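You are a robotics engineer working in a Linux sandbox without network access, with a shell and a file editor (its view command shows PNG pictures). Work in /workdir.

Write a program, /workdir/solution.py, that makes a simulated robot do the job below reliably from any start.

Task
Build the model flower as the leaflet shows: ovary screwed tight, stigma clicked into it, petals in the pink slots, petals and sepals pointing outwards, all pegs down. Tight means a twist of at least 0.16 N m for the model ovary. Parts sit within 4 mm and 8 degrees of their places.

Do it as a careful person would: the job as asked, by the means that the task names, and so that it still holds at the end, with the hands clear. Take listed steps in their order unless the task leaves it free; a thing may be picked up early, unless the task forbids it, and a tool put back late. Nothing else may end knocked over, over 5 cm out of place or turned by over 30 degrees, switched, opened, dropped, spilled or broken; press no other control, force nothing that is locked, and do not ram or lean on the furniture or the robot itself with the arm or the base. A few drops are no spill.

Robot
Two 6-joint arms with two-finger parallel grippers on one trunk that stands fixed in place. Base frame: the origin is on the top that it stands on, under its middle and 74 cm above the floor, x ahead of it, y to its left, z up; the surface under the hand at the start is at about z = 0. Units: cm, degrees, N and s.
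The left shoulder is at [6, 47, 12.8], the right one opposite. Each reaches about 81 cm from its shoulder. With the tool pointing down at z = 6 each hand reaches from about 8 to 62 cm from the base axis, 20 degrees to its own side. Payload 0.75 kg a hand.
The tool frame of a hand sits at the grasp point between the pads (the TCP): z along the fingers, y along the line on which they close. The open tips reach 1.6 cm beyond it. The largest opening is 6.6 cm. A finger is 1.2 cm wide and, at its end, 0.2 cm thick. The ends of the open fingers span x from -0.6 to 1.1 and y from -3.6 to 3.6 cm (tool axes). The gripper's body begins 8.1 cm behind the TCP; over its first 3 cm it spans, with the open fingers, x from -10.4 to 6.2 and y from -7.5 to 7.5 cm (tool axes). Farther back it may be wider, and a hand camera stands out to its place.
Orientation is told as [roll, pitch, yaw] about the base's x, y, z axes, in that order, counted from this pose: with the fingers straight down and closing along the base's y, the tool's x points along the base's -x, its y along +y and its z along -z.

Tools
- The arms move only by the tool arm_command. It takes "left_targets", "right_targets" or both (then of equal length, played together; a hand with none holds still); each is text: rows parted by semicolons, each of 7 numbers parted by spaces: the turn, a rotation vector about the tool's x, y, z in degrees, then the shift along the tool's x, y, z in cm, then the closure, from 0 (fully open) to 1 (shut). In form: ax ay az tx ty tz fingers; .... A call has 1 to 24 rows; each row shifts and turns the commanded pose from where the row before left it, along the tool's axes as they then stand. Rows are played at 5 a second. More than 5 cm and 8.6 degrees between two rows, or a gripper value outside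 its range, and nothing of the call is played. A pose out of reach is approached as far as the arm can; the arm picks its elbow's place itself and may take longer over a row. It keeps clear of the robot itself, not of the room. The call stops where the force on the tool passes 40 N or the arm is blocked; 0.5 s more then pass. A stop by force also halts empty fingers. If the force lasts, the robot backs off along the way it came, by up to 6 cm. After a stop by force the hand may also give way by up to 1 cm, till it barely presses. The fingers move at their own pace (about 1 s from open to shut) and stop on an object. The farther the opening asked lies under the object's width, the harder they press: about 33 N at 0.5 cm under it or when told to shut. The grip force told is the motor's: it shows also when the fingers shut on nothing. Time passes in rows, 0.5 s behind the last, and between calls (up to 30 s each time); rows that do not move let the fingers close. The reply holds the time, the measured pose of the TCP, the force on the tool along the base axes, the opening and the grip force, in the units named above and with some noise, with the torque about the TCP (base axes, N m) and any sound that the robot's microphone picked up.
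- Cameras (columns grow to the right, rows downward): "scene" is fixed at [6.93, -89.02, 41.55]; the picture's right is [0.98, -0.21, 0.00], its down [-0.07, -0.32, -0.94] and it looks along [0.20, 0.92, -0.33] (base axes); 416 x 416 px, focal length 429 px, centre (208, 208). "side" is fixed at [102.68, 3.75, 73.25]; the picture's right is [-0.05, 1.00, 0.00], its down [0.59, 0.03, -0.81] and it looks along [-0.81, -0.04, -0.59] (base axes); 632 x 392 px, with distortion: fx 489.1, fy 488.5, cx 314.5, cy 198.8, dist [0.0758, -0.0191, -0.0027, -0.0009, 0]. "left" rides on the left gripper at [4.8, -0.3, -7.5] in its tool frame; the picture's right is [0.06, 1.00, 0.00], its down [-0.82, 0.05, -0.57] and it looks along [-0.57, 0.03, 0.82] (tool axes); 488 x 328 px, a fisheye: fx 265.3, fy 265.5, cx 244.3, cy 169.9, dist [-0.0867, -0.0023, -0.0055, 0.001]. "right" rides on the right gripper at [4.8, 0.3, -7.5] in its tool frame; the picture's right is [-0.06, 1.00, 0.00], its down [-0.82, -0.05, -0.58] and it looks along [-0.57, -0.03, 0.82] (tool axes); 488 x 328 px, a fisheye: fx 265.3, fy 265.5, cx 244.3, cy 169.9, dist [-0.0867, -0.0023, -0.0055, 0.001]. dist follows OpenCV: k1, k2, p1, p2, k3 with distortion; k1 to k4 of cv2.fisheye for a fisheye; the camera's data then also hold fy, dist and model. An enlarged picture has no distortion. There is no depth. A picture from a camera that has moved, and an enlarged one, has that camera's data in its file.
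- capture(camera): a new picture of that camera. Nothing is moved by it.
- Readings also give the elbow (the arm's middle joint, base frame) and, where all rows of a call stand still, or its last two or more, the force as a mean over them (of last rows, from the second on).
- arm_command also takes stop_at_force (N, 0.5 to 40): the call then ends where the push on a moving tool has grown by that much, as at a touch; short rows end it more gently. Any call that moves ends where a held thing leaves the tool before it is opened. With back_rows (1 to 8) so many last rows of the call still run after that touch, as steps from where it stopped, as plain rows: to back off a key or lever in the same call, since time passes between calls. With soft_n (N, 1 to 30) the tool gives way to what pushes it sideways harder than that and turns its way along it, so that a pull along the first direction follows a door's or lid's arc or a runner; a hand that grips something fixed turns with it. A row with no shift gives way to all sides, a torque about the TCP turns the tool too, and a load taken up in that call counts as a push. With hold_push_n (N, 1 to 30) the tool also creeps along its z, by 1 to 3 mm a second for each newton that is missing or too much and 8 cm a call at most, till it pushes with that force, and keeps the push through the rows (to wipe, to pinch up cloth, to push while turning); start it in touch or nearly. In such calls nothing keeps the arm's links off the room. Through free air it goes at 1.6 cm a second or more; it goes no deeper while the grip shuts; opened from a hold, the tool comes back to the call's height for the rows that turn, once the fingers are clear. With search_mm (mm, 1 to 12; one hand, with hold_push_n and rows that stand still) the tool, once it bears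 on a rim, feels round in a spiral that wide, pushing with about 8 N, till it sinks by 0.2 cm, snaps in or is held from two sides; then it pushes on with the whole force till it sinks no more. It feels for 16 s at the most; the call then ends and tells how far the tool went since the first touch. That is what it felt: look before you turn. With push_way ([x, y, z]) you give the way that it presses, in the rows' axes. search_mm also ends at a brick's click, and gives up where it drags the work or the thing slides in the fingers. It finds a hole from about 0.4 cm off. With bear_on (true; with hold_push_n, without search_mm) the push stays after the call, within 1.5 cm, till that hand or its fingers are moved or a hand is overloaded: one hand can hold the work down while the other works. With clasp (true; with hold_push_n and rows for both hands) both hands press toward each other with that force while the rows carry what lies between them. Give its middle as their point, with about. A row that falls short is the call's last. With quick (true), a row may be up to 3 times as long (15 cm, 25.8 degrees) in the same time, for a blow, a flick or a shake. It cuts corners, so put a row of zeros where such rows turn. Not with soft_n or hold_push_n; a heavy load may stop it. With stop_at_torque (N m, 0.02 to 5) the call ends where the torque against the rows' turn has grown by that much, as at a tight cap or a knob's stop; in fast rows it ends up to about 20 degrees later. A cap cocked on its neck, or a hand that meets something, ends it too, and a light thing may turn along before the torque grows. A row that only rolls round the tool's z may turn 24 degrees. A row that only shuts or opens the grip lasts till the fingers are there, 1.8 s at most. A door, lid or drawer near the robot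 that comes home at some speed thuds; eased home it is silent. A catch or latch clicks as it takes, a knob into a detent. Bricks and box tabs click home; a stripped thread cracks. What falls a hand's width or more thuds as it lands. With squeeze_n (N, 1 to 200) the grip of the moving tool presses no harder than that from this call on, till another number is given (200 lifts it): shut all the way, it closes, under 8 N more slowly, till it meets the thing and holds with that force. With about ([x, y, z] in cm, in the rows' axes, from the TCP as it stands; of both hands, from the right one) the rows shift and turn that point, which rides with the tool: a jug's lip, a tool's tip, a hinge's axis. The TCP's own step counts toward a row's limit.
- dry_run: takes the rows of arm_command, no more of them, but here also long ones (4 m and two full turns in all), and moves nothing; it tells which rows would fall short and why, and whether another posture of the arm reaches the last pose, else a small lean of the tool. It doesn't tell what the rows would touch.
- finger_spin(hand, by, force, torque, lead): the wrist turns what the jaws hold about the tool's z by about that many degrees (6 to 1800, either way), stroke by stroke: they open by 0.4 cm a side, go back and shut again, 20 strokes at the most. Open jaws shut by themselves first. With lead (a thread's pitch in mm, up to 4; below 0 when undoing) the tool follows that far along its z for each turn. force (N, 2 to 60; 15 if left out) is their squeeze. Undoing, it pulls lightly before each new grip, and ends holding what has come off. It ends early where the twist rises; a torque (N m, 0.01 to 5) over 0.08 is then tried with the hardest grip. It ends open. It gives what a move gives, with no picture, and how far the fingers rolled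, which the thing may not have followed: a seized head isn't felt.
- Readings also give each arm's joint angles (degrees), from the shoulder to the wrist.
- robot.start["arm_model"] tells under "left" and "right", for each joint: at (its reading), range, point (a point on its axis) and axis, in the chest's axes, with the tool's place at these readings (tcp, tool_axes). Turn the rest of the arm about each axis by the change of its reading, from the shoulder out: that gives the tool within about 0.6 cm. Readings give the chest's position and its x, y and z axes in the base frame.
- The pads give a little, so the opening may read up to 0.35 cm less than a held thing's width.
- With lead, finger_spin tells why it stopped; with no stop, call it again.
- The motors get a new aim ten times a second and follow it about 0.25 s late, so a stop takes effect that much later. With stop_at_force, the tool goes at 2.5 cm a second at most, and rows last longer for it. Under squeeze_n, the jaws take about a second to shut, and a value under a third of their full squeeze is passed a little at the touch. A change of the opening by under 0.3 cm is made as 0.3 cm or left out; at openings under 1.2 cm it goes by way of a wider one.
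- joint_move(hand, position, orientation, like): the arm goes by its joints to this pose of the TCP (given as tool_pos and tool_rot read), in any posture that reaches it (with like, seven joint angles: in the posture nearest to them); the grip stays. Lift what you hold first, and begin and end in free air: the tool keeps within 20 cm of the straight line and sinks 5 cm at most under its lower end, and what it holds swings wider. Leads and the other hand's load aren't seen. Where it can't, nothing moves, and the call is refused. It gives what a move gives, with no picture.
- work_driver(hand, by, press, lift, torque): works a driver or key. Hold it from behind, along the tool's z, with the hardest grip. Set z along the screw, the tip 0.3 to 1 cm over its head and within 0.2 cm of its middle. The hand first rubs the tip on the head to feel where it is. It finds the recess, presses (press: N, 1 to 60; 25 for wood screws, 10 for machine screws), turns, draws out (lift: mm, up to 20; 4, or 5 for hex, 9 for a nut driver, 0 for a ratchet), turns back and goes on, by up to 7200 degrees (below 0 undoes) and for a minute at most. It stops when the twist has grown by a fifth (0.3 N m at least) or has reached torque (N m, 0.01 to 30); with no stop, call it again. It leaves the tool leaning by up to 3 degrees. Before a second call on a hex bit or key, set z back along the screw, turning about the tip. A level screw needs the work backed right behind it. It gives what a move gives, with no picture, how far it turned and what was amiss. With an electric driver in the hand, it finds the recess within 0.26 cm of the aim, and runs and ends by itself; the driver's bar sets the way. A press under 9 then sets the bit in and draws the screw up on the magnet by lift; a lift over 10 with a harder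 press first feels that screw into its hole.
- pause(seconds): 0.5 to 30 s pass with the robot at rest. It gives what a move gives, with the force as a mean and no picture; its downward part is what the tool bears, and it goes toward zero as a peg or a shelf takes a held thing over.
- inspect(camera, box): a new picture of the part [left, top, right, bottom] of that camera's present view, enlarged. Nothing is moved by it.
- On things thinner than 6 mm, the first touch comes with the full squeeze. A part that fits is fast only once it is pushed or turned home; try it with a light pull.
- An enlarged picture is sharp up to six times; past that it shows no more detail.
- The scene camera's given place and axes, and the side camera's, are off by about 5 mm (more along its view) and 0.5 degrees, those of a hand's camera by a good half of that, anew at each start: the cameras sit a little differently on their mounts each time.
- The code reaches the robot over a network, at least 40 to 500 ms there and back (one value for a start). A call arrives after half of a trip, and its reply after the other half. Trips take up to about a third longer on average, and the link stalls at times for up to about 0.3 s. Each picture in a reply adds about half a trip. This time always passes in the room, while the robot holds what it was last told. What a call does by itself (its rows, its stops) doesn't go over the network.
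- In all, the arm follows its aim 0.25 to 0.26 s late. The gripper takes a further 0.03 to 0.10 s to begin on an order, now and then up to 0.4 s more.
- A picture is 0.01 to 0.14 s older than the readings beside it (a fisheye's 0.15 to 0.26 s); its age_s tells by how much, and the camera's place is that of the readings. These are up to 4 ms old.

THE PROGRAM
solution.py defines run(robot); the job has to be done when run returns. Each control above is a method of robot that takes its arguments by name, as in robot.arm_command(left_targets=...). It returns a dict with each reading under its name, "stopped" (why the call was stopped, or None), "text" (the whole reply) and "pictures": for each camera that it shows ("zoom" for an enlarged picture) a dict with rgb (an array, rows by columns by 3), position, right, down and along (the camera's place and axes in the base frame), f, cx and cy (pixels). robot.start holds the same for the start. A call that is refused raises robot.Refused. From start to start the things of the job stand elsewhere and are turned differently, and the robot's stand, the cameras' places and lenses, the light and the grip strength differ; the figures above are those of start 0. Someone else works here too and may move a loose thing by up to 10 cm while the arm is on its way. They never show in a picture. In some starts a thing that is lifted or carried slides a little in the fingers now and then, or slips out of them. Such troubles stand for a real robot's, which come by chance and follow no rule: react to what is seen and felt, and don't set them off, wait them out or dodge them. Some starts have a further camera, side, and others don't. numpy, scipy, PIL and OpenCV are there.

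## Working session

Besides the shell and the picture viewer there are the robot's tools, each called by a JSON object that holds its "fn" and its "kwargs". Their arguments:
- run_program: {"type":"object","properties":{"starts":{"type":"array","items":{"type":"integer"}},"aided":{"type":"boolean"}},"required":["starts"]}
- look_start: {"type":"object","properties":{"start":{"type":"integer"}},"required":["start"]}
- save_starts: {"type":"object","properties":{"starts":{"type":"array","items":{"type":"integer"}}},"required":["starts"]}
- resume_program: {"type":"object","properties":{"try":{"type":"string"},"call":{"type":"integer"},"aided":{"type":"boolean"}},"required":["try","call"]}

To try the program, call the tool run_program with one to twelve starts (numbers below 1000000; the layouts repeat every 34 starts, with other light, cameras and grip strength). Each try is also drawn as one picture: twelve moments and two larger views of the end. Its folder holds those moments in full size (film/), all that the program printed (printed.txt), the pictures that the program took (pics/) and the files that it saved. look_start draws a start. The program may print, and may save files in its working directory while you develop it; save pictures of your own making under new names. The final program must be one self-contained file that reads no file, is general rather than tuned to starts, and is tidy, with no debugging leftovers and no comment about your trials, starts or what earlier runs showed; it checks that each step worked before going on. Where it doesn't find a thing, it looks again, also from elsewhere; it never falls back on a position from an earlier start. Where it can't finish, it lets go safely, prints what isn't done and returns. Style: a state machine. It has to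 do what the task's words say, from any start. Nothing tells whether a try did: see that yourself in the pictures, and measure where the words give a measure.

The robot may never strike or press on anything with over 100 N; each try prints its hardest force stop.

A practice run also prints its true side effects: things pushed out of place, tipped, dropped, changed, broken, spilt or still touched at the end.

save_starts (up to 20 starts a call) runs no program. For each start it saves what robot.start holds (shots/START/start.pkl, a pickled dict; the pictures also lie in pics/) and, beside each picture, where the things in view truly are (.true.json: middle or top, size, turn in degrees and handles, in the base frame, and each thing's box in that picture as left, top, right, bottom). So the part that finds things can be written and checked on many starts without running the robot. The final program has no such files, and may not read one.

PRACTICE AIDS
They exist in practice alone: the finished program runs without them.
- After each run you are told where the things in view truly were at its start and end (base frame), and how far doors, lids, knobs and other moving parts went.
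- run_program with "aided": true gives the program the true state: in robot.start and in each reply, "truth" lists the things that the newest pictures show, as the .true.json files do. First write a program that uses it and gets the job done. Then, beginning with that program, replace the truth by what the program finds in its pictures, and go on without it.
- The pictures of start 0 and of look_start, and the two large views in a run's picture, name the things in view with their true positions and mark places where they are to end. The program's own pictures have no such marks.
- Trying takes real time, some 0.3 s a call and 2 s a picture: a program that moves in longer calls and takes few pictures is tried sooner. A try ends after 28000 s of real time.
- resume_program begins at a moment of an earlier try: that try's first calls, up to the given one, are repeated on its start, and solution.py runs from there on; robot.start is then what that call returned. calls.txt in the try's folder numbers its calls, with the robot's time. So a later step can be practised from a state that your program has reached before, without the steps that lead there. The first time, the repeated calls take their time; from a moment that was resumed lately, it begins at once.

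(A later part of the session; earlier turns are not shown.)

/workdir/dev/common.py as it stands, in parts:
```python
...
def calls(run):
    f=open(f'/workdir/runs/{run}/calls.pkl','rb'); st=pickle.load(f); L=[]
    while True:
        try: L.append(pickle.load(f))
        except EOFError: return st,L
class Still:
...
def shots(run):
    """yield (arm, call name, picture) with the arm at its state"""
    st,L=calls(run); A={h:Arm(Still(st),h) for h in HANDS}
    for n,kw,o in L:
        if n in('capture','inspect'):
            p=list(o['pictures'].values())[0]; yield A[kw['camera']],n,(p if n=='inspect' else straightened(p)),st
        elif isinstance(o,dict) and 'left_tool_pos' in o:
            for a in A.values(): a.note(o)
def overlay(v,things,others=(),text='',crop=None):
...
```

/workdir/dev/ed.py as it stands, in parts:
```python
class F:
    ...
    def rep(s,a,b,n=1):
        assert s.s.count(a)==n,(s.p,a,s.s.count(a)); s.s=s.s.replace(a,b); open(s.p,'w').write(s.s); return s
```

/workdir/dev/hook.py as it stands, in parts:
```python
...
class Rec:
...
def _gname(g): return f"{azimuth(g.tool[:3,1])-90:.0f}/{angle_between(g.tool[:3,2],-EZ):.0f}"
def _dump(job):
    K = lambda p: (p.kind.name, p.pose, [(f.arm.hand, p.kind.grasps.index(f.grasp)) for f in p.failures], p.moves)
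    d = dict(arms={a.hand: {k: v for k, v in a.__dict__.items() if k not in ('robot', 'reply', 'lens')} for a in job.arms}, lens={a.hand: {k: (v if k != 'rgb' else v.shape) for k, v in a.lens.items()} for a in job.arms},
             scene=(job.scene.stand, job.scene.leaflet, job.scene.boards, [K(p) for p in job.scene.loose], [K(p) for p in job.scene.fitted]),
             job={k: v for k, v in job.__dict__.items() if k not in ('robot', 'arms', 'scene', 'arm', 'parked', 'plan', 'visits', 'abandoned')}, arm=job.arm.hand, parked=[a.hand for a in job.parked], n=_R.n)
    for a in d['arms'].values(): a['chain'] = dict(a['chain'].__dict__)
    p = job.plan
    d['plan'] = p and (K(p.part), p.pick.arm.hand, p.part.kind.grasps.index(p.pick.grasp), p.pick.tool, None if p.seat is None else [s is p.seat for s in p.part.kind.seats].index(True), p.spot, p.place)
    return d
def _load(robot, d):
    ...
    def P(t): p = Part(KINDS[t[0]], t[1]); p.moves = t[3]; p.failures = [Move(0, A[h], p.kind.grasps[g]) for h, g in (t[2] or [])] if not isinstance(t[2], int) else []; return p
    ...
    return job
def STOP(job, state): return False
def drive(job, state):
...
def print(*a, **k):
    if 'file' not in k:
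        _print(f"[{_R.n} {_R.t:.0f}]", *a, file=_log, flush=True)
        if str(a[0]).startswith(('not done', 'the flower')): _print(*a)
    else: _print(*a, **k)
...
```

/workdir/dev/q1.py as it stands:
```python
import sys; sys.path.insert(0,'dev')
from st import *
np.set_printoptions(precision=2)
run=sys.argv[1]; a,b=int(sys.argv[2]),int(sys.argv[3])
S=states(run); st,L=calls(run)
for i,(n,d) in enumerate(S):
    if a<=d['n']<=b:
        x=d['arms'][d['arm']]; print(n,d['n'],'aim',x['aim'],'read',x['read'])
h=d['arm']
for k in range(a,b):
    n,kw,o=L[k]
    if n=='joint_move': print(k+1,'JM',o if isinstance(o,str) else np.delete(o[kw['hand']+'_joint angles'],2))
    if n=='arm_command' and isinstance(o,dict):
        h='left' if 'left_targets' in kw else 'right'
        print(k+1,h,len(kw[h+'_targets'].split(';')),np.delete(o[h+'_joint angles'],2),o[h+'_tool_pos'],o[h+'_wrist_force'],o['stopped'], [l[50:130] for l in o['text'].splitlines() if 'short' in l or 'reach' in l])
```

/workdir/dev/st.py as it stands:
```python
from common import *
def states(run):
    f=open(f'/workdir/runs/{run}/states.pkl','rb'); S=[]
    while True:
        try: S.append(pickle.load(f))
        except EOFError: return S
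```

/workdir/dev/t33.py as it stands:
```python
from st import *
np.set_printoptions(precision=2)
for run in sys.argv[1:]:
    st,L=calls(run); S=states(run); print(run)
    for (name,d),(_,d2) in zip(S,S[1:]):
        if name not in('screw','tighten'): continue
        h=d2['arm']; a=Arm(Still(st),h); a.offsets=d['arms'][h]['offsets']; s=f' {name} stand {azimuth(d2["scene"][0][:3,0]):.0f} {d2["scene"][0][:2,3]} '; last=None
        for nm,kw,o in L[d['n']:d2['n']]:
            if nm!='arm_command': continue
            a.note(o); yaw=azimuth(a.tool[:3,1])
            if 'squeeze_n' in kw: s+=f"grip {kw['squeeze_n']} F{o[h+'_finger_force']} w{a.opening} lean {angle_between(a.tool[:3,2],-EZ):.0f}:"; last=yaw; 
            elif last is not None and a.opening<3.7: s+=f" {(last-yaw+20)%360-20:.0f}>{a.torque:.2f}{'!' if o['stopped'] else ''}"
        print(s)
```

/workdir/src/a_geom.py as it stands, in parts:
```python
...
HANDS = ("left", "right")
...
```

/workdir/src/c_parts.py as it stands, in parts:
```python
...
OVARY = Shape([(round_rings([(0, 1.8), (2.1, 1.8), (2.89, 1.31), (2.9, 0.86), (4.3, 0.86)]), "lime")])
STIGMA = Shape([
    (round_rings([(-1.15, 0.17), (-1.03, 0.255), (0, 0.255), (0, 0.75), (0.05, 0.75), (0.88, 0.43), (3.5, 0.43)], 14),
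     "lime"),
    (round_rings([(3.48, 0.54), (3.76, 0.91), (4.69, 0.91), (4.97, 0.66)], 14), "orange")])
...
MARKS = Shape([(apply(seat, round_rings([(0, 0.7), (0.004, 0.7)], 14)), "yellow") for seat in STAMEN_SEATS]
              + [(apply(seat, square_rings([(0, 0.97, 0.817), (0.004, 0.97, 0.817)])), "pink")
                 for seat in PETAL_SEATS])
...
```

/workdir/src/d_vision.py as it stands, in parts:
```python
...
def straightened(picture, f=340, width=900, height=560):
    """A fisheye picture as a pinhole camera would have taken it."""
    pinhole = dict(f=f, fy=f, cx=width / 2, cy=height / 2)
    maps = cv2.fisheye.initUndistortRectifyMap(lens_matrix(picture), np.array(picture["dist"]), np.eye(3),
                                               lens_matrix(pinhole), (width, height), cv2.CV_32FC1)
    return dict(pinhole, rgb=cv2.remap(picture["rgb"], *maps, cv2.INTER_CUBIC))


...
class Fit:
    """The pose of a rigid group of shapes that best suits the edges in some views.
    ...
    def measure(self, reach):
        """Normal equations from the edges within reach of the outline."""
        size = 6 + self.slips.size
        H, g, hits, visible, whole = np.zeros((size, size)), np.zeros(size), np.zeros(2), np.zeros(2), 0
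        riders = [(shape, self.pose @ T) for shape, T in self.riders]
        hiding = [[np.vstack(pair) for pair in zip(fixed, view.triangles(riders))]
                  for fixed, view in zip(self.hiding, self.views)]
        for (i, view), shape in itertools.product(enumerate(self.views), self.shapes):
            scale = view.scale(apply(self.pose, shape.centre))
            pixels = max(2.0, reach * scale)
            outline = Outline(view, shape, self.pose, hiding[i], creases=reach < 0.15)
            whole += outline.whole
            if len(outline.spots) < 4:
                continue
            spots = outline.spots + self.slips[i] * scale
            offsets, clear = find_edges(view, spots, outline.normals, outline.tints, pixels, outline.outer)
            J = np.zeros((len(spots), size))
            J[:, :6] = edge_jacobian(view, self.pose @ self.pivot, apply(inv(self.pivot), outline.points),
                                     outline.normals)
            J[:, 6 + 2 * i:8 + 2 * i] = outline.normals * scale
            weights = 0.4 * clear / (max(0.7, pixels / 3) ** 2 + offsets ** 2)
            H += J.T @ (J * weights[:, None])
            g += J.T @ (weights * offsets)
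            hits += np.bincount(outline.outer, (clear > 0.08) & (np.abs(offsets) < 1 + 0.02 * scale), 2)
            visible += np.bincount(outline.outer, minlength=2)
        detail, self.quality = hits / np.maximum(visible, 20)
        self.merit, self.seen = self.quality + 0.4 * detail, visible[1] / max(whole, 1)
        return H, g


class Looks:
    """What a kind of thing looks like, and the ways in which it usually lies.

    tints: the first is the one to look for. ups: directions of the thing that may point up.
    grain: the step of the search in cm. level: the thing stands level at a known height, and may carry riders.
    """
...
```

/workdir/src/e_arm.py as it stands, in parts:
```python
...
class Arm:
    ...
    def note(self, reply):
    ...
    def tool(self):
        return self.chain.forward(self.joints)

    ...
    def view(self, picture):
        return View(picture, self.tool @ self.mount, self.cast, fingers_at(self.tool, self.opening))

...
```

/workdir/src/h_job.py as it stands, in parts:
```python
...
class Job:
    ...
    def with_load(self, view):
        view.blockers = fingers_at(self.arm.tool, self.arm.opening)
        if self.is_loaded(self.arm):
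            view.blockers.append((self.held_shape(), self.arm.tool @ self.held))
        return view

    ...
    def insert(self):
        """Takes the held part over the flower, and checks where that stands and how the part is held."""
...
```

```bash
cd /workdir && python dev/q1.py 026_start65 356 371 | cut -c1-250; cat > dev/t41.py <<'E'
import sys; sys.path.insert(0,'/workdir/dev')
from st import *
run=sys.argv[1]; want=[int(a) for a in sys.argv[2].split(',')]; box=[float(a) for a in sys.argv[3].split(',')] if len(sys.argv)>3 else [0,0,1,1]
st,L=calls(run); k=0; ims=[]
for n,kw,o in L:
    if n in('capture','inspect'):
        k+=1
        if k in want:
            im=list(o['pictures'].values())[0]['rgb']; H,W=im.shape[:2]; im=im[int(box[1]*H):int(box[3]*H),int(box[0]*W):int(box[2]*W)]
            im=cv2.resize(im,None,fx=440/im.shape[0],fy=440/im.shape[0],interpolation=cv2.INTER_CUBIC); ims.append(np.clip(im*1.4,0,255).astype(np.uint8))
cv2.imwrite('/tmp/m.jpg',np.hstack(ims)[...,::-1])
E
python dev/t41.py 026_start65 99,100,101 0.25,0.1,0.7,0.7
```

```text
seat 358 aim [43.61 17.34 80.57 54.24 64.94 98.06] read [43.62 18.71 80.77 53.69 65.   97.6 ]
align 360 aim [43.61 17.14 80.57 54.24 64.94 98.06] read [43.79 19.21 80.47 53.84 65.19 98.27]
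seat 363 aim [43.16 17.65 80.37 55.17 65.37 95.87] read [43.43 19.02 80.55 54.58 65.63 96.2 ]
align 365 aim [43.16 17.44 80.37 55.17 65.37 95.87] read [43.35 19.29 80.61 54.93 65.55 95.95]
seat 367 aim [43.32 16.88 80.36 53.91 65.57 96.84] read [43.38 18.61 80.7  53.77 65.39 96.71]
verify 370 aim [38.35 15.45 79.13 52.65 72.22 97.67] read [38.53 17.01 80.46 52.7  72.11 97.21]
inspect 371 aim [38.35 15.45 79.13 52.65 72.22 97.67] read [38.53 17.01 80.46 52.7  72.11 97.21]
357 right 1 [43.6 18.7 80.8 53.4 64.9 97.3] [33.19, -1.05, 22.35] [0.7, 0.8, -0.5] None []
358 right 1 [43.6 18.6 80.8 53.7 65.  97.6] [33.16, -0.99, 22.4] [2.3, 1.4, 0.2] None []
359 right 7 [43.5 19.8 80.6 55.2 65.2 97.9] [33.21, -0.63, 21.93] [-3.4, -3.2, 8.9] None []
360 right 8 [43.8 19.2 80.5 53.9 65.2 98.2] [33.07, -0.79, 22.17] [2.7, 2.7, -1.6] None []
362 right 1 [43.8 19.  80.6 53.  65.3 96.5] [33.05, -1.01, 22.07] [1.1, 1.9, -1.5] None []
363 right 1 [43.4 19.  80.7 54.7 65.6 96.1] [33.11, -0.94, 22.46] [-1.2, -0.5, -0.7] None []
364 right 7 [43.3 20.2 80.4 56.  65.6 95.8] [33.26, -0.61, 21.87] [-4.4, -3.0, 9.2] None []
365 right 8 [43.3 19.3 80.7 55.  65.5 95.9] [33.19, -0.89, 22.28] [2.7, 4.8, 0.0] None []
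367 right 1 [43.3 18.6 80.8 53.8 65.4 96.6] [33.22, -1.14, 22.54] [4.0, 3.0, 0.2] None []
368 right 8 [43.3 20.3 80.9 53.8 65.6 96.5] [33.34, -1.05, 20.87] [-3.0, -3.3, 2.6] None []
369 right 1 [43.3 20.6 80.9 53.6 65.5 96.7] [33.41, -1.04, 20.61] [-1.3, -0.9, 0.5] None []
370 right 6 [38.5 17.  80.6 52.8 72.1 97.1] [34.76, -4.79, 23.63] [0.8, 1.0, -2.1] None []
```

View /tmp/m.jpg

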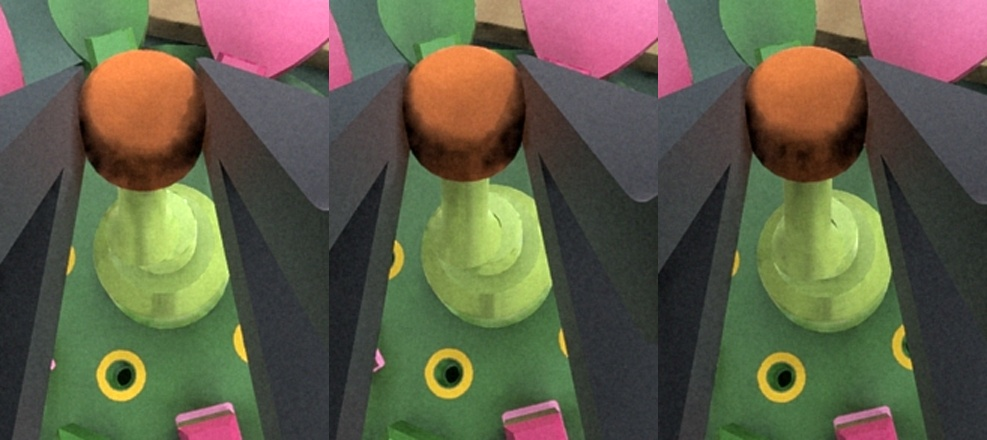

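```bash
cd /workdir; cat > dev/off.py <<'E'
"""offline job: off.job(run, state-call) and views of given pictures with the arm at that reading"""
import sys; sys.path.insert(0,'/workdir/dev')
from st import *
import st as _st
_src=open('/workdir/dev/hook.py').read(); exec(_src[_src.index('def _dump'):_src.index('def STOP')])
_cache={}
def load(run):
    if run not in _cache: _cache[run]=(states(run),*calls(run))
    return _cache[run]
def job_at(run,n,name=None):
    S,st,L=load(run); name,d=[s for s in S if s[1]['n']<=n and (name is None or s[0]==name)][-1]
    return _load(Still(st),d)
def view_at(job,run,pic):
    S,st,L=load(run); k=0; last=None
    for i,(n,kw,o) in enumerate(L):
        if n in('capture','inspect'):
            k+=1
            if k==pic:
                for a in job.arms: a.note(last)
                a=job.arms[HANDS.index(kw['camera'])]; job.arm=a; p=list(o['pictures'].values())[0]
                return a.view(p if n=='inspect' else straightened(p))
        elif isinstance(o,dict) and 'left_tool_pos' in o: last=o
def call_of(run,pic):
    S,st,L=load(run); return [i+1 for i,c in enumerate(L) if c[0] in('capture','inspect')][pic-1]
E
cat > dev/t42.py <<'E'
from off import *
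run='026_start65'; ims=[]
for pic,n in((99,358),(100,363),(101,367)):
    j=job_at(run,n); v=j.with_load(view_at(j,run,pic)); T=j.arm.tool@j.held
    a=overlay(v,[(OVARY,j.scene.stand),(MARKS,j.scene.stand)]); v.blockers=v.blockers[:2]
    b=overlay(v,[(STIGMA,T)]); H,W=a.shape[:2]
    ims.append(np.vstack([cv2.resize(np.clip(x[int(.2*H):int(.62*H),int(.3*W):int(.7*W)]*1.3,0,255).astype(np.uint8),(440,460),interpolation=cv2.INTER_CUBIC) for x in(a,b)]))
cv2.imwrite('/tmp/m.jpg',np.hstack(ims))
E
cd dev && python t42.py
```

```text
(no output)
```

View /tmp/m.jpg

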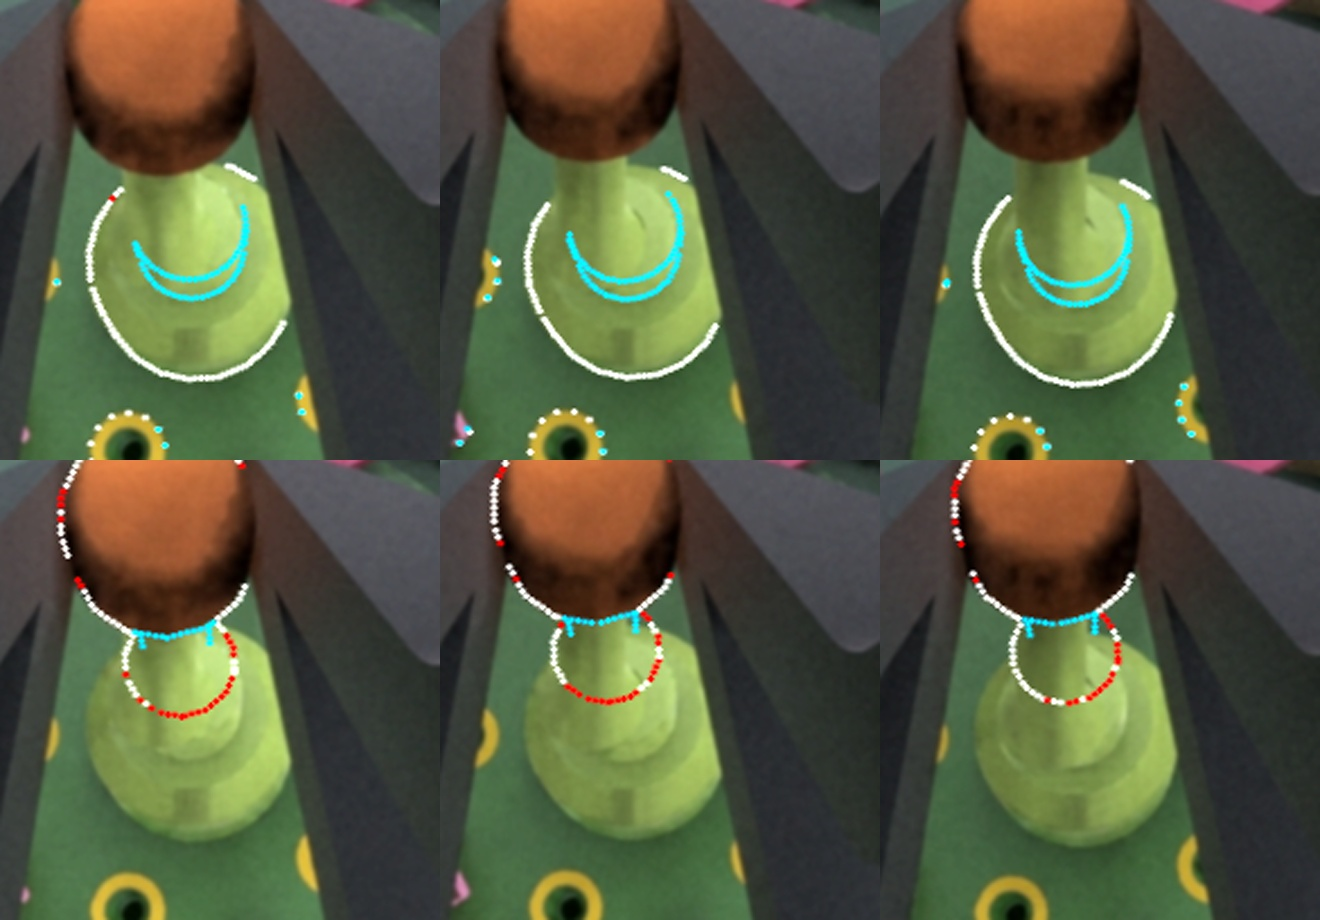

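```bash
cd /workdir && cat dev/ed.py && cat src/b_shapes.py | sed -n 1,60p && python - <<'E'
import sys; sys.path.insert(0,'dev')
from ed import F
f=F('src/d_vision.py')
f.rep("""        H, g, hits, visible, whole = np.zeros((size, size)), np.zeros(size), np.zeros(2), np.zeros(2), 0
""","""        H, g, hits, visible, whole = np.zeros((size, size)), np.zeros(size), np.zeros(2), np.zeros(2), 0
        self.tally = collections.defaultdict(list)
""")
f.rep("""            hits += np.bincount(outline.outer, (clear > 0.08) & (np.abs(offsets) < 1 + 0.02 * scale), 2)
            visible += np.bincount(outline.outer, minlength=2)
""","""            on_edge = (clear > 0.08) & (np.abs(offsets) < 1 + 0.02 * scale)
            hits += np.bincount(outline.outer, on_edge, 2)
            visible += np.bincount(outline.outer, minlength=2)
            for tint, hit in zip(outline.tints[outline.outer], on_edge[outline.outer]):
                self.tally[tint].append(hit)
""")
f.rep("""        return H, g

""","""        return H, g

    def quality_of(self, *tints):
        \"\"\"The quality of the pieces that have these tints.\"\"\"
        marks = [hit for tint in tints for hit in self.tally[tint]]
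        return sum(marks) / max(len(marks), 6)

""")
E
cat > dev/replay.py <<'E'
"""replay.py RUN...: reruns the looking of carry/insert/align/verify states on the recorded replies, printing fit statistics"""
from off import *
class Tape:
    class Refused(Exception): pass
    def __init__(s,st,L,n): s.start=st; s.L=L; s.n=n; s.pic=sum(c[0] in('capture','inspect') for c in L[:n])
    def __getattr__(s,name):
        def call(**kw):
            c=s.L[s.n]
            if c[0]!=name: raise EOFError
            s.n+=1; s.pic+=name in('capture','inspect'); return c[2]
        return call
fits=[]; _init=Fit.__init__
def init(s,*a,**k): _init(s,*a,**k); fits.append(s)
Fit.__init__=init
def wrap(name):
    f=getattr(Job,name)
    def g(s,*a,**k):
        fits.clear(); o=f(s,*a,**k); fit=fits[0]; b=max(fits,key=lambda f:f.quality)
        t=('yellow','pink') if name=='sight_stand' else fit.shapes[0].tints[:1]
        print(run[-2:],tape.pic,state,s.plan.part.kind.name,name[6:],f'q {fit.quality:.2f} seen {fit.seen:.2f} stem {fit.quality_of(*t):.2f} n {sum(len(fit.tally[x]) for x in t)} best {b.quality:.2f} {b.quality_of(*t):.2f} next {after}',flush=True)
        return o
    setattr(Job,name,g)
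wrap('sight_held'); wrap('sight_stand')
for run in sys.argv[1:]:
    S,st,L=load(run)
    for (state,d),(after,_) in zip(S,S[1:]):
        if state in('carry','insert','align','verify'):
            tape=Tape(st,L,d['n']); j=_load(tape,d)
            last=next(c[2] for c in L[:d['n']][::-1] if isinstance(c[2],dict) and 'left_tool_pos' in c[2] and c[0] not in('capture','inspect'))
            for a in j.arms: a.reply=last
            try: getattr(j,state)()
            except (EOFError,Stopped) as e: pass
E
cd dev; export OMP_NUM_THREADS=1; (time python replay.py 026_start35 026_start36 026_start37 > /tmp/r1.txt) 2>/tmp/e1 & (time python replay.py 026_start40 026_start43 026_start65 > /tmp/r2.txt) 2>/tmp/e2; wait; tail -4 /tmp/e1 /tmp/e2; wc -l /tmp/r?.txt
```

```text
class F:
    def __init__(s,p): s.p='/workdir/'+p; s.s=open(s.p).read()
    def rep(s,a,b,n=1):
        assert s.s.count(a)==n,(s.p,a,s.s.count(a)); s.s=s.s.replace(a,b); open(s.p,'w').write(s.s); return s


# ---------------------------------------------------------------- shapes

class Shape:
    """Triangle mesh made of lofts; a loft is a stack of rings with one tint."""

    def __init__(self, lofts):
        self.lofts = [(np.asarray(rings, float), tint) for rings, tint in lofts]
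        vertices, faces, self.tints, owner = [], [], [], []
        for index, (rings, tint) in enumerate(self.lofts):
            count, n = rings.shape[:2]
            base, new = len(vertices), []
            for i, j in itertools.product(range(count - 1), range(n)):
                a, b = base + i * n + j, base + i * n + (j + 1) % n
                new += [(a, b, b + n), (a, b + n, a + n)]
            last = base + (count - 1) * n
            for j in range(n):
                new += [(base + count * n, base + (j + 1) % n, base + j),
                        (base + count * n + 1, last + j, last + (j + 1) % n)]
            vertices += [*rings.reshape(-1, 3), rings[0].mean(0), rings[-1].mean(0)]
            if np.linalg.det(np.array(vertices)[new]).sum() < 0:
                new = [face[::-1] for face in new]
            faces += new
            owner += [index] * len(new)
            self.tints.append(tint)
        self.vertices, self.faces = np.array(vertices), np.array(faces)
        sides = {}
        for index, face in enumerate(faces):
            for k in range(3):
                sides.setdefault(tuple(sorted((face[k], face[k - 1]))), []).append((index, face[k - 2]))
        self.edges = np.array(list(sides))
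        self.edge_faces, self.edge_apex = np.array(list(sides.values())).transpose(2, 0, 1)
        self.face_loft = np.array(owner)
        self.edge_loft = self.face_loft[self.edge_faces[:, 0]]
        a, b, c = self.vertices[self.faces].transpose(1, 0, 2)
        self.normals = unit(np.cross(b - a, c - a))
        self.offsets = (self.normals * a).sum(1)
        self.crease = (self.normals[self.edge_faces[:, 0]] * self.normals[self.edge_faces[:, 1]]).sum(1) < 0.5
        self.areas = np.linalg.norm(np.cross(b - a, c - a), axis=1) / 2
        self.centre = (self.vertices.min(0) + self.vertices.max(0)) / 2
        self.radius = np.linalg.norm(self.vertices - self.centre, axis=1).max()

    def squashed(self, axis, share):
        """This shape with only a share of its thickness along an axis."""
        return Shape([(rings - (1 - share) * rings @ np.outer(axis, axis), tint) for rings, tint in self.lofts])

    def facing(self, eye):
        return self.normals @ eye > self.offsets

    def surface(self, count, tint=None):
        """Points spread over the surface, or over its part of one tint, and the face of each."""
        steps = np.arange(count) + 0.5
        ends = np.cumsum(self.areas * (tint is None or np.array(self.tints)[self.face_loft] == tint))
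        face = np.searchsorted(ends, steps * ends[-1] / count)
        s, t = np.sqrt(steps * 0.7548777 % 1)[:, None], (steps * 0.5698403 % 1)[:, None]
        a, b, c = self.vertices[self.faces[face]].transpose(1, 0, 2)
        return (1 - s) * a + s * (1 - t) * b + s * t * c, face

    def cloud(self, spacing):
0 /tmp/r1.txt
0 /tmp/r2.txt
0 totaltail: option used in invalid context -- 4
```

```bash
cd /workdir; tail -n 12 /tmp/e1
```

```text
Traceback (most recent call last):
  File "/workdir/dev/replay.py", line 28, in <module>
    tape=Tape(st,L,d['n']); j=_load(tape,d)
                              ^^^^^
NameError: name '_load' is not defined. Did you mean: 'load'?

real	0m0.820s
user	0m0.547s
sys	0m0.128s
```

```bash
cd /workdir/dev; echo "load_job=_load" >> off.py; sed -i 's/j=_load(/j=load_job(/' replay.py; export OMP_NUM_THREADS=1; (time python replay.py 026_start35 026_start36 026_start37 > /tmp/r1.txt) 2>/tmp/e1 & (time python replay.py 026_start40 026_start43 026_start65 > /tmp/r2.txt) 2>/tmp/e2; wait; tail -n 4 /tmp/e1; wc -l /tmp/r?.txt
cat > t43.py <<'E'
import numpy as np,collections,sys
D=collections.defaultdict(list)
for l in [*open('/tmp/r1.txt'),*open('/tmp/r2.txt')]:
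    w=l.split(); D[w[4],w[2],w[3]].append((float(w[6]),float(w[8]),float(w[10]),int(w[12]),l))
for k in sorted(D):
    a=np.array([x[:4] for x in D[k]]); P=lambda c:np.percentile(a[:,c],[0,10,50]).round(2)
    print(*k,len(a),'q',P(0),'seen',P(1),'stem',P(2),'n',P(3))
for k in sorted(D):
    for x in D[k]:
        if x[2]<.55 or x[0]<.62: print(x[4],end='')
E
python t43.py
```

```text
real	1m11.396s
user	1m7.670s
sys	0m2.935s
  404 /tmp/r1.txt
  370 /tmp/r2.txt
  774 total
held align ovary 10 q [0.86 0.86 0.88] seen [0.96 0.96 1.  ] stem [0.86 0.86 0.88] n [78. 78. 78.]
held align petal 41 q [0.25 0.78 0.9 ] seen [0.29 0.33 0.38] stem [0.25 0.78 0.9 ] n [28. 31. 35.]
held align sepal 51 q [0.77 0.89 0.95] seen [0.43 0.51 0.64] stem [0.77 0.89 0.95] n [32. 38. 55.]
held align stamen 43 q [0.08 0.83 0.94] seen [0.36 0.68 0.78] stem [0.   0.68 0.91] n [ 7. 19. 44.]
held align stigma 14 q [0.68 0.69 0.9 ] seen [0.71 0.73 0.8 ] stem [0.35 0.38 0.86] n [22.  22.  24.5]
held carry ovary 11 q [0.62 0.63 0.72] seen [0.9 1.  1. ] stem [0.62 0.63 0.72] n [76. 77. 97.]
held carry petal 31 q [0.82 0.89 0.95] seen [0.35 0.37 0.41] stem [0.82 0.89 0.95] n [33. 35. 37.]
held carry sepal 38 q [0.58 0.77 0.94] seen [0.3  0.57 0.63] stem [0.58 0.77 0.94] n [26.  41.7 49.5]
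held carry stamen 44 q [0.86 0.95 0.98] seen [0.43 0.44 0.79] stem [0.94 0.95 0.99] n [19. 23. 46.]
held carry stigma 12 q [0.57 0.77 0.88] seen [0.75 0.76 0.82] stem [0.64 0.77 1.  ] n [22. 22. 32.]
held insert ovary 6 q [0.88 0.89 0.91] seen [0.94 0.96 1.  ] stem [0.88 0.89 0.91] n [76. 77. 78.]
held insert petal 30 q [0.83 0.85 0.95] seen [0.27 0.31 0.36] stem [0.83 0.85 0.95] n [26.  29.9 33.5]
held insert sepal 32 q [0.5  0.79 0.97] seen [0.43 0.45 0.56] stem [0.5  0.79 0.97] n [32.  34.3 42. ]
held insert stamen 32 q [0.67 0.92 0.96] seen [0.68 0.74 0.78] stem [0.   0.89 0.95] n [ 4. 29. 55.]
held insert stigma 6 q [0.72 0.8  0.92] seen [0.68 0.68 0.73] stem [0.35 0.54 0.82] n [22.  22.5 25.5]
stand align ovary 10 q [0.86 0.93 0.96] seen [0.53 0.55 0.57] stem [0.86 0.95 0.97] n [44.  48.5 53.5]
stand align petal 41 q [0.67 0.81 0.92] seen [0.13 0.18 0.27] stem [0.44 0.91 0.98] n [ 8. 22. 47.]
stand align sepal 51 q [0.61 0.63 0.91] seen [0.12 0.38 0.52] stem [0.07 0.11 0.86] n [21. 45. 68.]
stand align stamen 43 q [0.52 0.72 0.82] seen [0.16 0.23 0.31] stem [0.64 0.78 0.93] n [17.  29.2 43. ]
stand align stigma 14 q [0.74 0.81 0.87] seen [0.09 0.12 0.18] stem [0.94 0.95 0.98] n [15.  17.  23.5]
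stand insert ovary 6 q [0.86 0.92 0.98] seen [0.52 0.52 0.56] stem [0.97 0.98 1.  ] n [43.  44.5 50. ]
stand insert petal 30 q [0.85 0.89 0.94] seen [0.25 0.31 0.44] stem [0.94 0.96 0.99] n [36.  41.6 69. ]
stand insert sepal 33 q [0.53 0.89 0.97] seen [0.11 0.34 0.56] stem [0.1  0.86 0.97] n [19.  28.6 74. ]
stand insert stamen 37 q [0.1  0.4  0.75] seen [0.04 0.08 0.3 ] stem [0.   0.57 0.9 ] n [ 0.  8. 39.]
stand insert stigma 6 q [0.78 0.8  0.85] seen [0.1  0.11 0.26] stem [0.93 0.94 1.  ] n [18.  18.  41.5]
stand verify ovary 6 q [0.87 0.91 0.96] seen [0.73 0.74 0.76] stem [0.92 0.92 0.95] n [80. 81. 83.]
stand verify petal 30 q [0.68 0.82 0.9 ] seen [0.24 0.41 0.56] stem [0.75 0.87 0.94] n [20.  67.9 93. ]
stand verify sepal 30 q [0.89 0.92 0.97] seen [0.49 0.57 0.68] stem [0.78 0.86 0.95] n [41.  66.6 90.5]
stand verify stamen 30 q [0.72 0.74 0.82] seen [0.23 0.29 0.36] stem [0.79 0.81 0.96] n [30. 36. 52.]
stand verify stigma 6 q [0.76 0.8  0.88] seen [0.25 0.26 0.34] stem [0.84 0.89 0.97] n [32. 33. 50.]
36 86 align petal held q 0.61 seen 0.38 stem 0.61 n 36 best 0.81 0.81 next seat
43 86 align petal held q 0.25 seen 0.39 stem 0.25 n 32 best 0.38 0.38 next seat
35 110 align stamen held q 0.29 seen 0.77 stem 0.30 n 46 best 0.82 0.93 next insert
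35 115 align stamen held q 0.16 seen 0.83 stem 0.28 n 46 best 0.40 0.43 next seat
37 158 align stamen held q 0.08 seen 0.84 stem 0.00 n 55 best 0.59 0.00 next insert
37 160 align stamen held q 0.47 seen 0.92 stem 0.00 n 7 best 0.58 0.00 next seat
65 99 align stigma held q 0.68 seen 0.81 stem 0.35 n 23 best 0.75 0.51 next seat
65 100 align stigma held q 0.70 seen 0.82 stem 0.36 n 25 best 0.72 0.00 next seat
65 101 align stigma held q 0.68 seen 0.82 stem 0.42 n 24 best 0.68 0.42 next seat
35 57 carry sepal held q 0.58 seen 0.69 stem 0.58 n 65 best 0.67 0.67 next insert
40 54 carry sepal held q 0.58 seen 0.30 stem 0.58 n 26 best 0.70 1.00 next lay_down
36 107 carry stigma held q 0.57 seen 0.76 stem 0.64 n 22 best 0.68 0.00 next insert
36 52 insert sepal held q 0.50 seen 0.95 stem 0.50 n 74 best 0.69 0.69 next give_back
37 159 insert stamen held q 0.67 seen 0.99 stem 0.00 n 4 best 0.67 0.00 next align
65 98 insert stigma held q 0.72 seen 0.73 stem 0.35 n 23 best 0.81 0.64 next align
40 73 align petal stand q 0.74 seen 0.23 stem 0.53 n 19 best 0.74 0.53 next seat
43 97 align petal stand q 0.67 seen 0.17 stem 0.44 n 9 best 0.67 0.44 next seat
43 98 align petal stand q 0.67 seen 0.17 stem 0.50 n 8 best 0.67 0.50 next seat
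37 42 align sepal stand q 0.64 seen 0.73 stem 0.11 n 73 best 0.64 0.11 next seat
37 43 align sepal stand q 0.61 seen 0.72 stem 0.08 n 77 best 0.61 0.08 next seat
37 44 align sepal stand q 0.62 seen 0.72 stem 0.07 n 75 best 0.62 0.07 next seat
37 45 align sepal stand q 0.62 seen 0.74 stem 0.07 n 74 best 0.62 0.07 next seat
37 46 align sepal stand q 0.63 seen 0.72 stem 0.12 n 74 best 0.63 0.12 next seat
37 47 align sepal stand q 0.63 seen 0.73 stem 0.12 n 76 best 0.63 0.12 next seat
37 48 align sepal stand q 0.62 seen 0.72 stem 0.12 n 77 best 0.62 0.12 next seat
37 49 align sepal stand q 0.63 seen 0.72 stem 0.10 n 72 best 0.63 0.10 next seat
37 50 align sepal stand q 0.63 seen 0.72 stem 0.12 n 76 best 0.63 0.12 next recover
37 51 align sepal stand q 0.61 seen 0.71 stem 0.09 n 77 best 0.61 0.09 next recover
35 138 align stamen stand q 0.52 seen 0.17 stem 0.81 n 21 best 0.52 0.81 next seat
37 41 insert sepal stand q 0.62 seen 0.79 stem 0.15 n 96 best 0.62 0.15 next align
37 56 insert sepal stand q 0.53 seen 0.54 stem 0.10 n 80 best 0.53 0.10 next give_back
37 131 insert stamen stand q 0.30 seen 0.06 stem 0.00 n 0 best 0.30 0.00 next give_back
37 139 insert stamen stand q 0.10 seen 0.04 stem 0.00 n 0 best 0.10 0.00 next give_back
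37 159 insert stamen stand q 0.68 seen 0.17 stem 0.50 n 16 best 0.68 0.50 next align
37 171 insert stamen stand q 0.40 seen 0.08 stem 1.00 n 8 best 0.40 1.00 next give_back
37 179 insert stamen stand q 0.40 seen 0.08 stem 1.00 n 8 best 0.40 1.00 next give_back
37 214 insert stamen stand q 0.40 seen 0.06 stem 0.00 n 0 best 0.40 0.00 next give_back
```

```bash
cd /workdir; for k in ovary sepal petal stigma stamen; do echo $k $(cat runs/026_*/log.txt runs/023*/log.txt 2>/dev/null | grep "$k seated" | awk '{print $NF}' | sort -g | tr '\n' ' '); done; python dev/t33.py 026_start37 026_start65 | cut -c1-260 | head -40
```

```text
ovary 0.35 0.36 0.42 0.43 0.48 0.48
sepal -0.17 -0.07 -0.05 -0.05 -0.02 -0.01 -0.0 0.0 0.02 0.02 0.03 0.03 0.04 0.04 0.04 0.04 0.05 0.06 0.06 0.08 0.08 0.09 0.09 0.09 0.1 0.11 0.12 0.14 0.15 0.16 1.12 1.26 1.26 1.29 1.42 1.44 1.47 1.51 1.53
petal 0.03 0.03 0.04 0.05 0.07 0.07 0.07 0.09 0.09 0.09 0.09 0.1 0.1 0.11 0.11 0.11 0.11 0.12 0.12 0.12 0.13 0.14 0.14 0.14 0.16 0.17 0.18 0.21 0.22 0.3 1.49
stigma 0.13 0.23 0.27 0.29 0.3 0.32 1.16 1.21
stamen -0.41 -0.28 -0.12 -0.09 -0.06 -0.05 -0.05 -0.04 -0.04 -0.04 -0.03 -0.02 -0.02 -0.01 -0.01 -0.0 0.02 0.02 0.02 0.02 0.03 0.04 0.04 0.04 0.04 0.04 0.07 0.11 0.28 0.39 1.12 1.4
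026_start37
 screw stand 6 [31.42  5.98] grip 12 F9.7 w3.38 lean 0: 337>0.15
 screw stand -19 [31.17  5.95] grip 12 F10.1 w3.52 lean 0: 336>0.05
 screw stand -22 [31.37  6.19] grip 12 F9.8 w3.49 lean 0: 336>0.10
 screw stand -23 [31.38  6.2 ] grip 12 F10.5 w3.5 lean 0: 103>-0.27!
 tighten stand -25 [31.32  6.26] grip 22 F18.9 w3.5 lean 0: 3>0.30 6>0.31 9>0.39 12>0.38
026_start65
 screw stand 49 [31.84 -2.28] grip 12 F10.1 w3.47 lean 0: 336>0.10
 screw stand 48 [31.87 -2.16] grip 12 F9.8 w3.55 lean 1: 336>0.08
 screw stand 46 [31.78 -1.94] grip 12 F10.1 w3.39 lean 0: 335>0.08
 screw stand 54 [32.54 -0.91] grip 12 F9.9 w3.51 lean 0: 187>-0.23!
 tighten stand 53 [32.5  -0.76] grip 22 F19.5 w3.47 lean 0: 3>0.37 6>0.25 8>0.35 12>0.12 15>0.32 18>0.29
```

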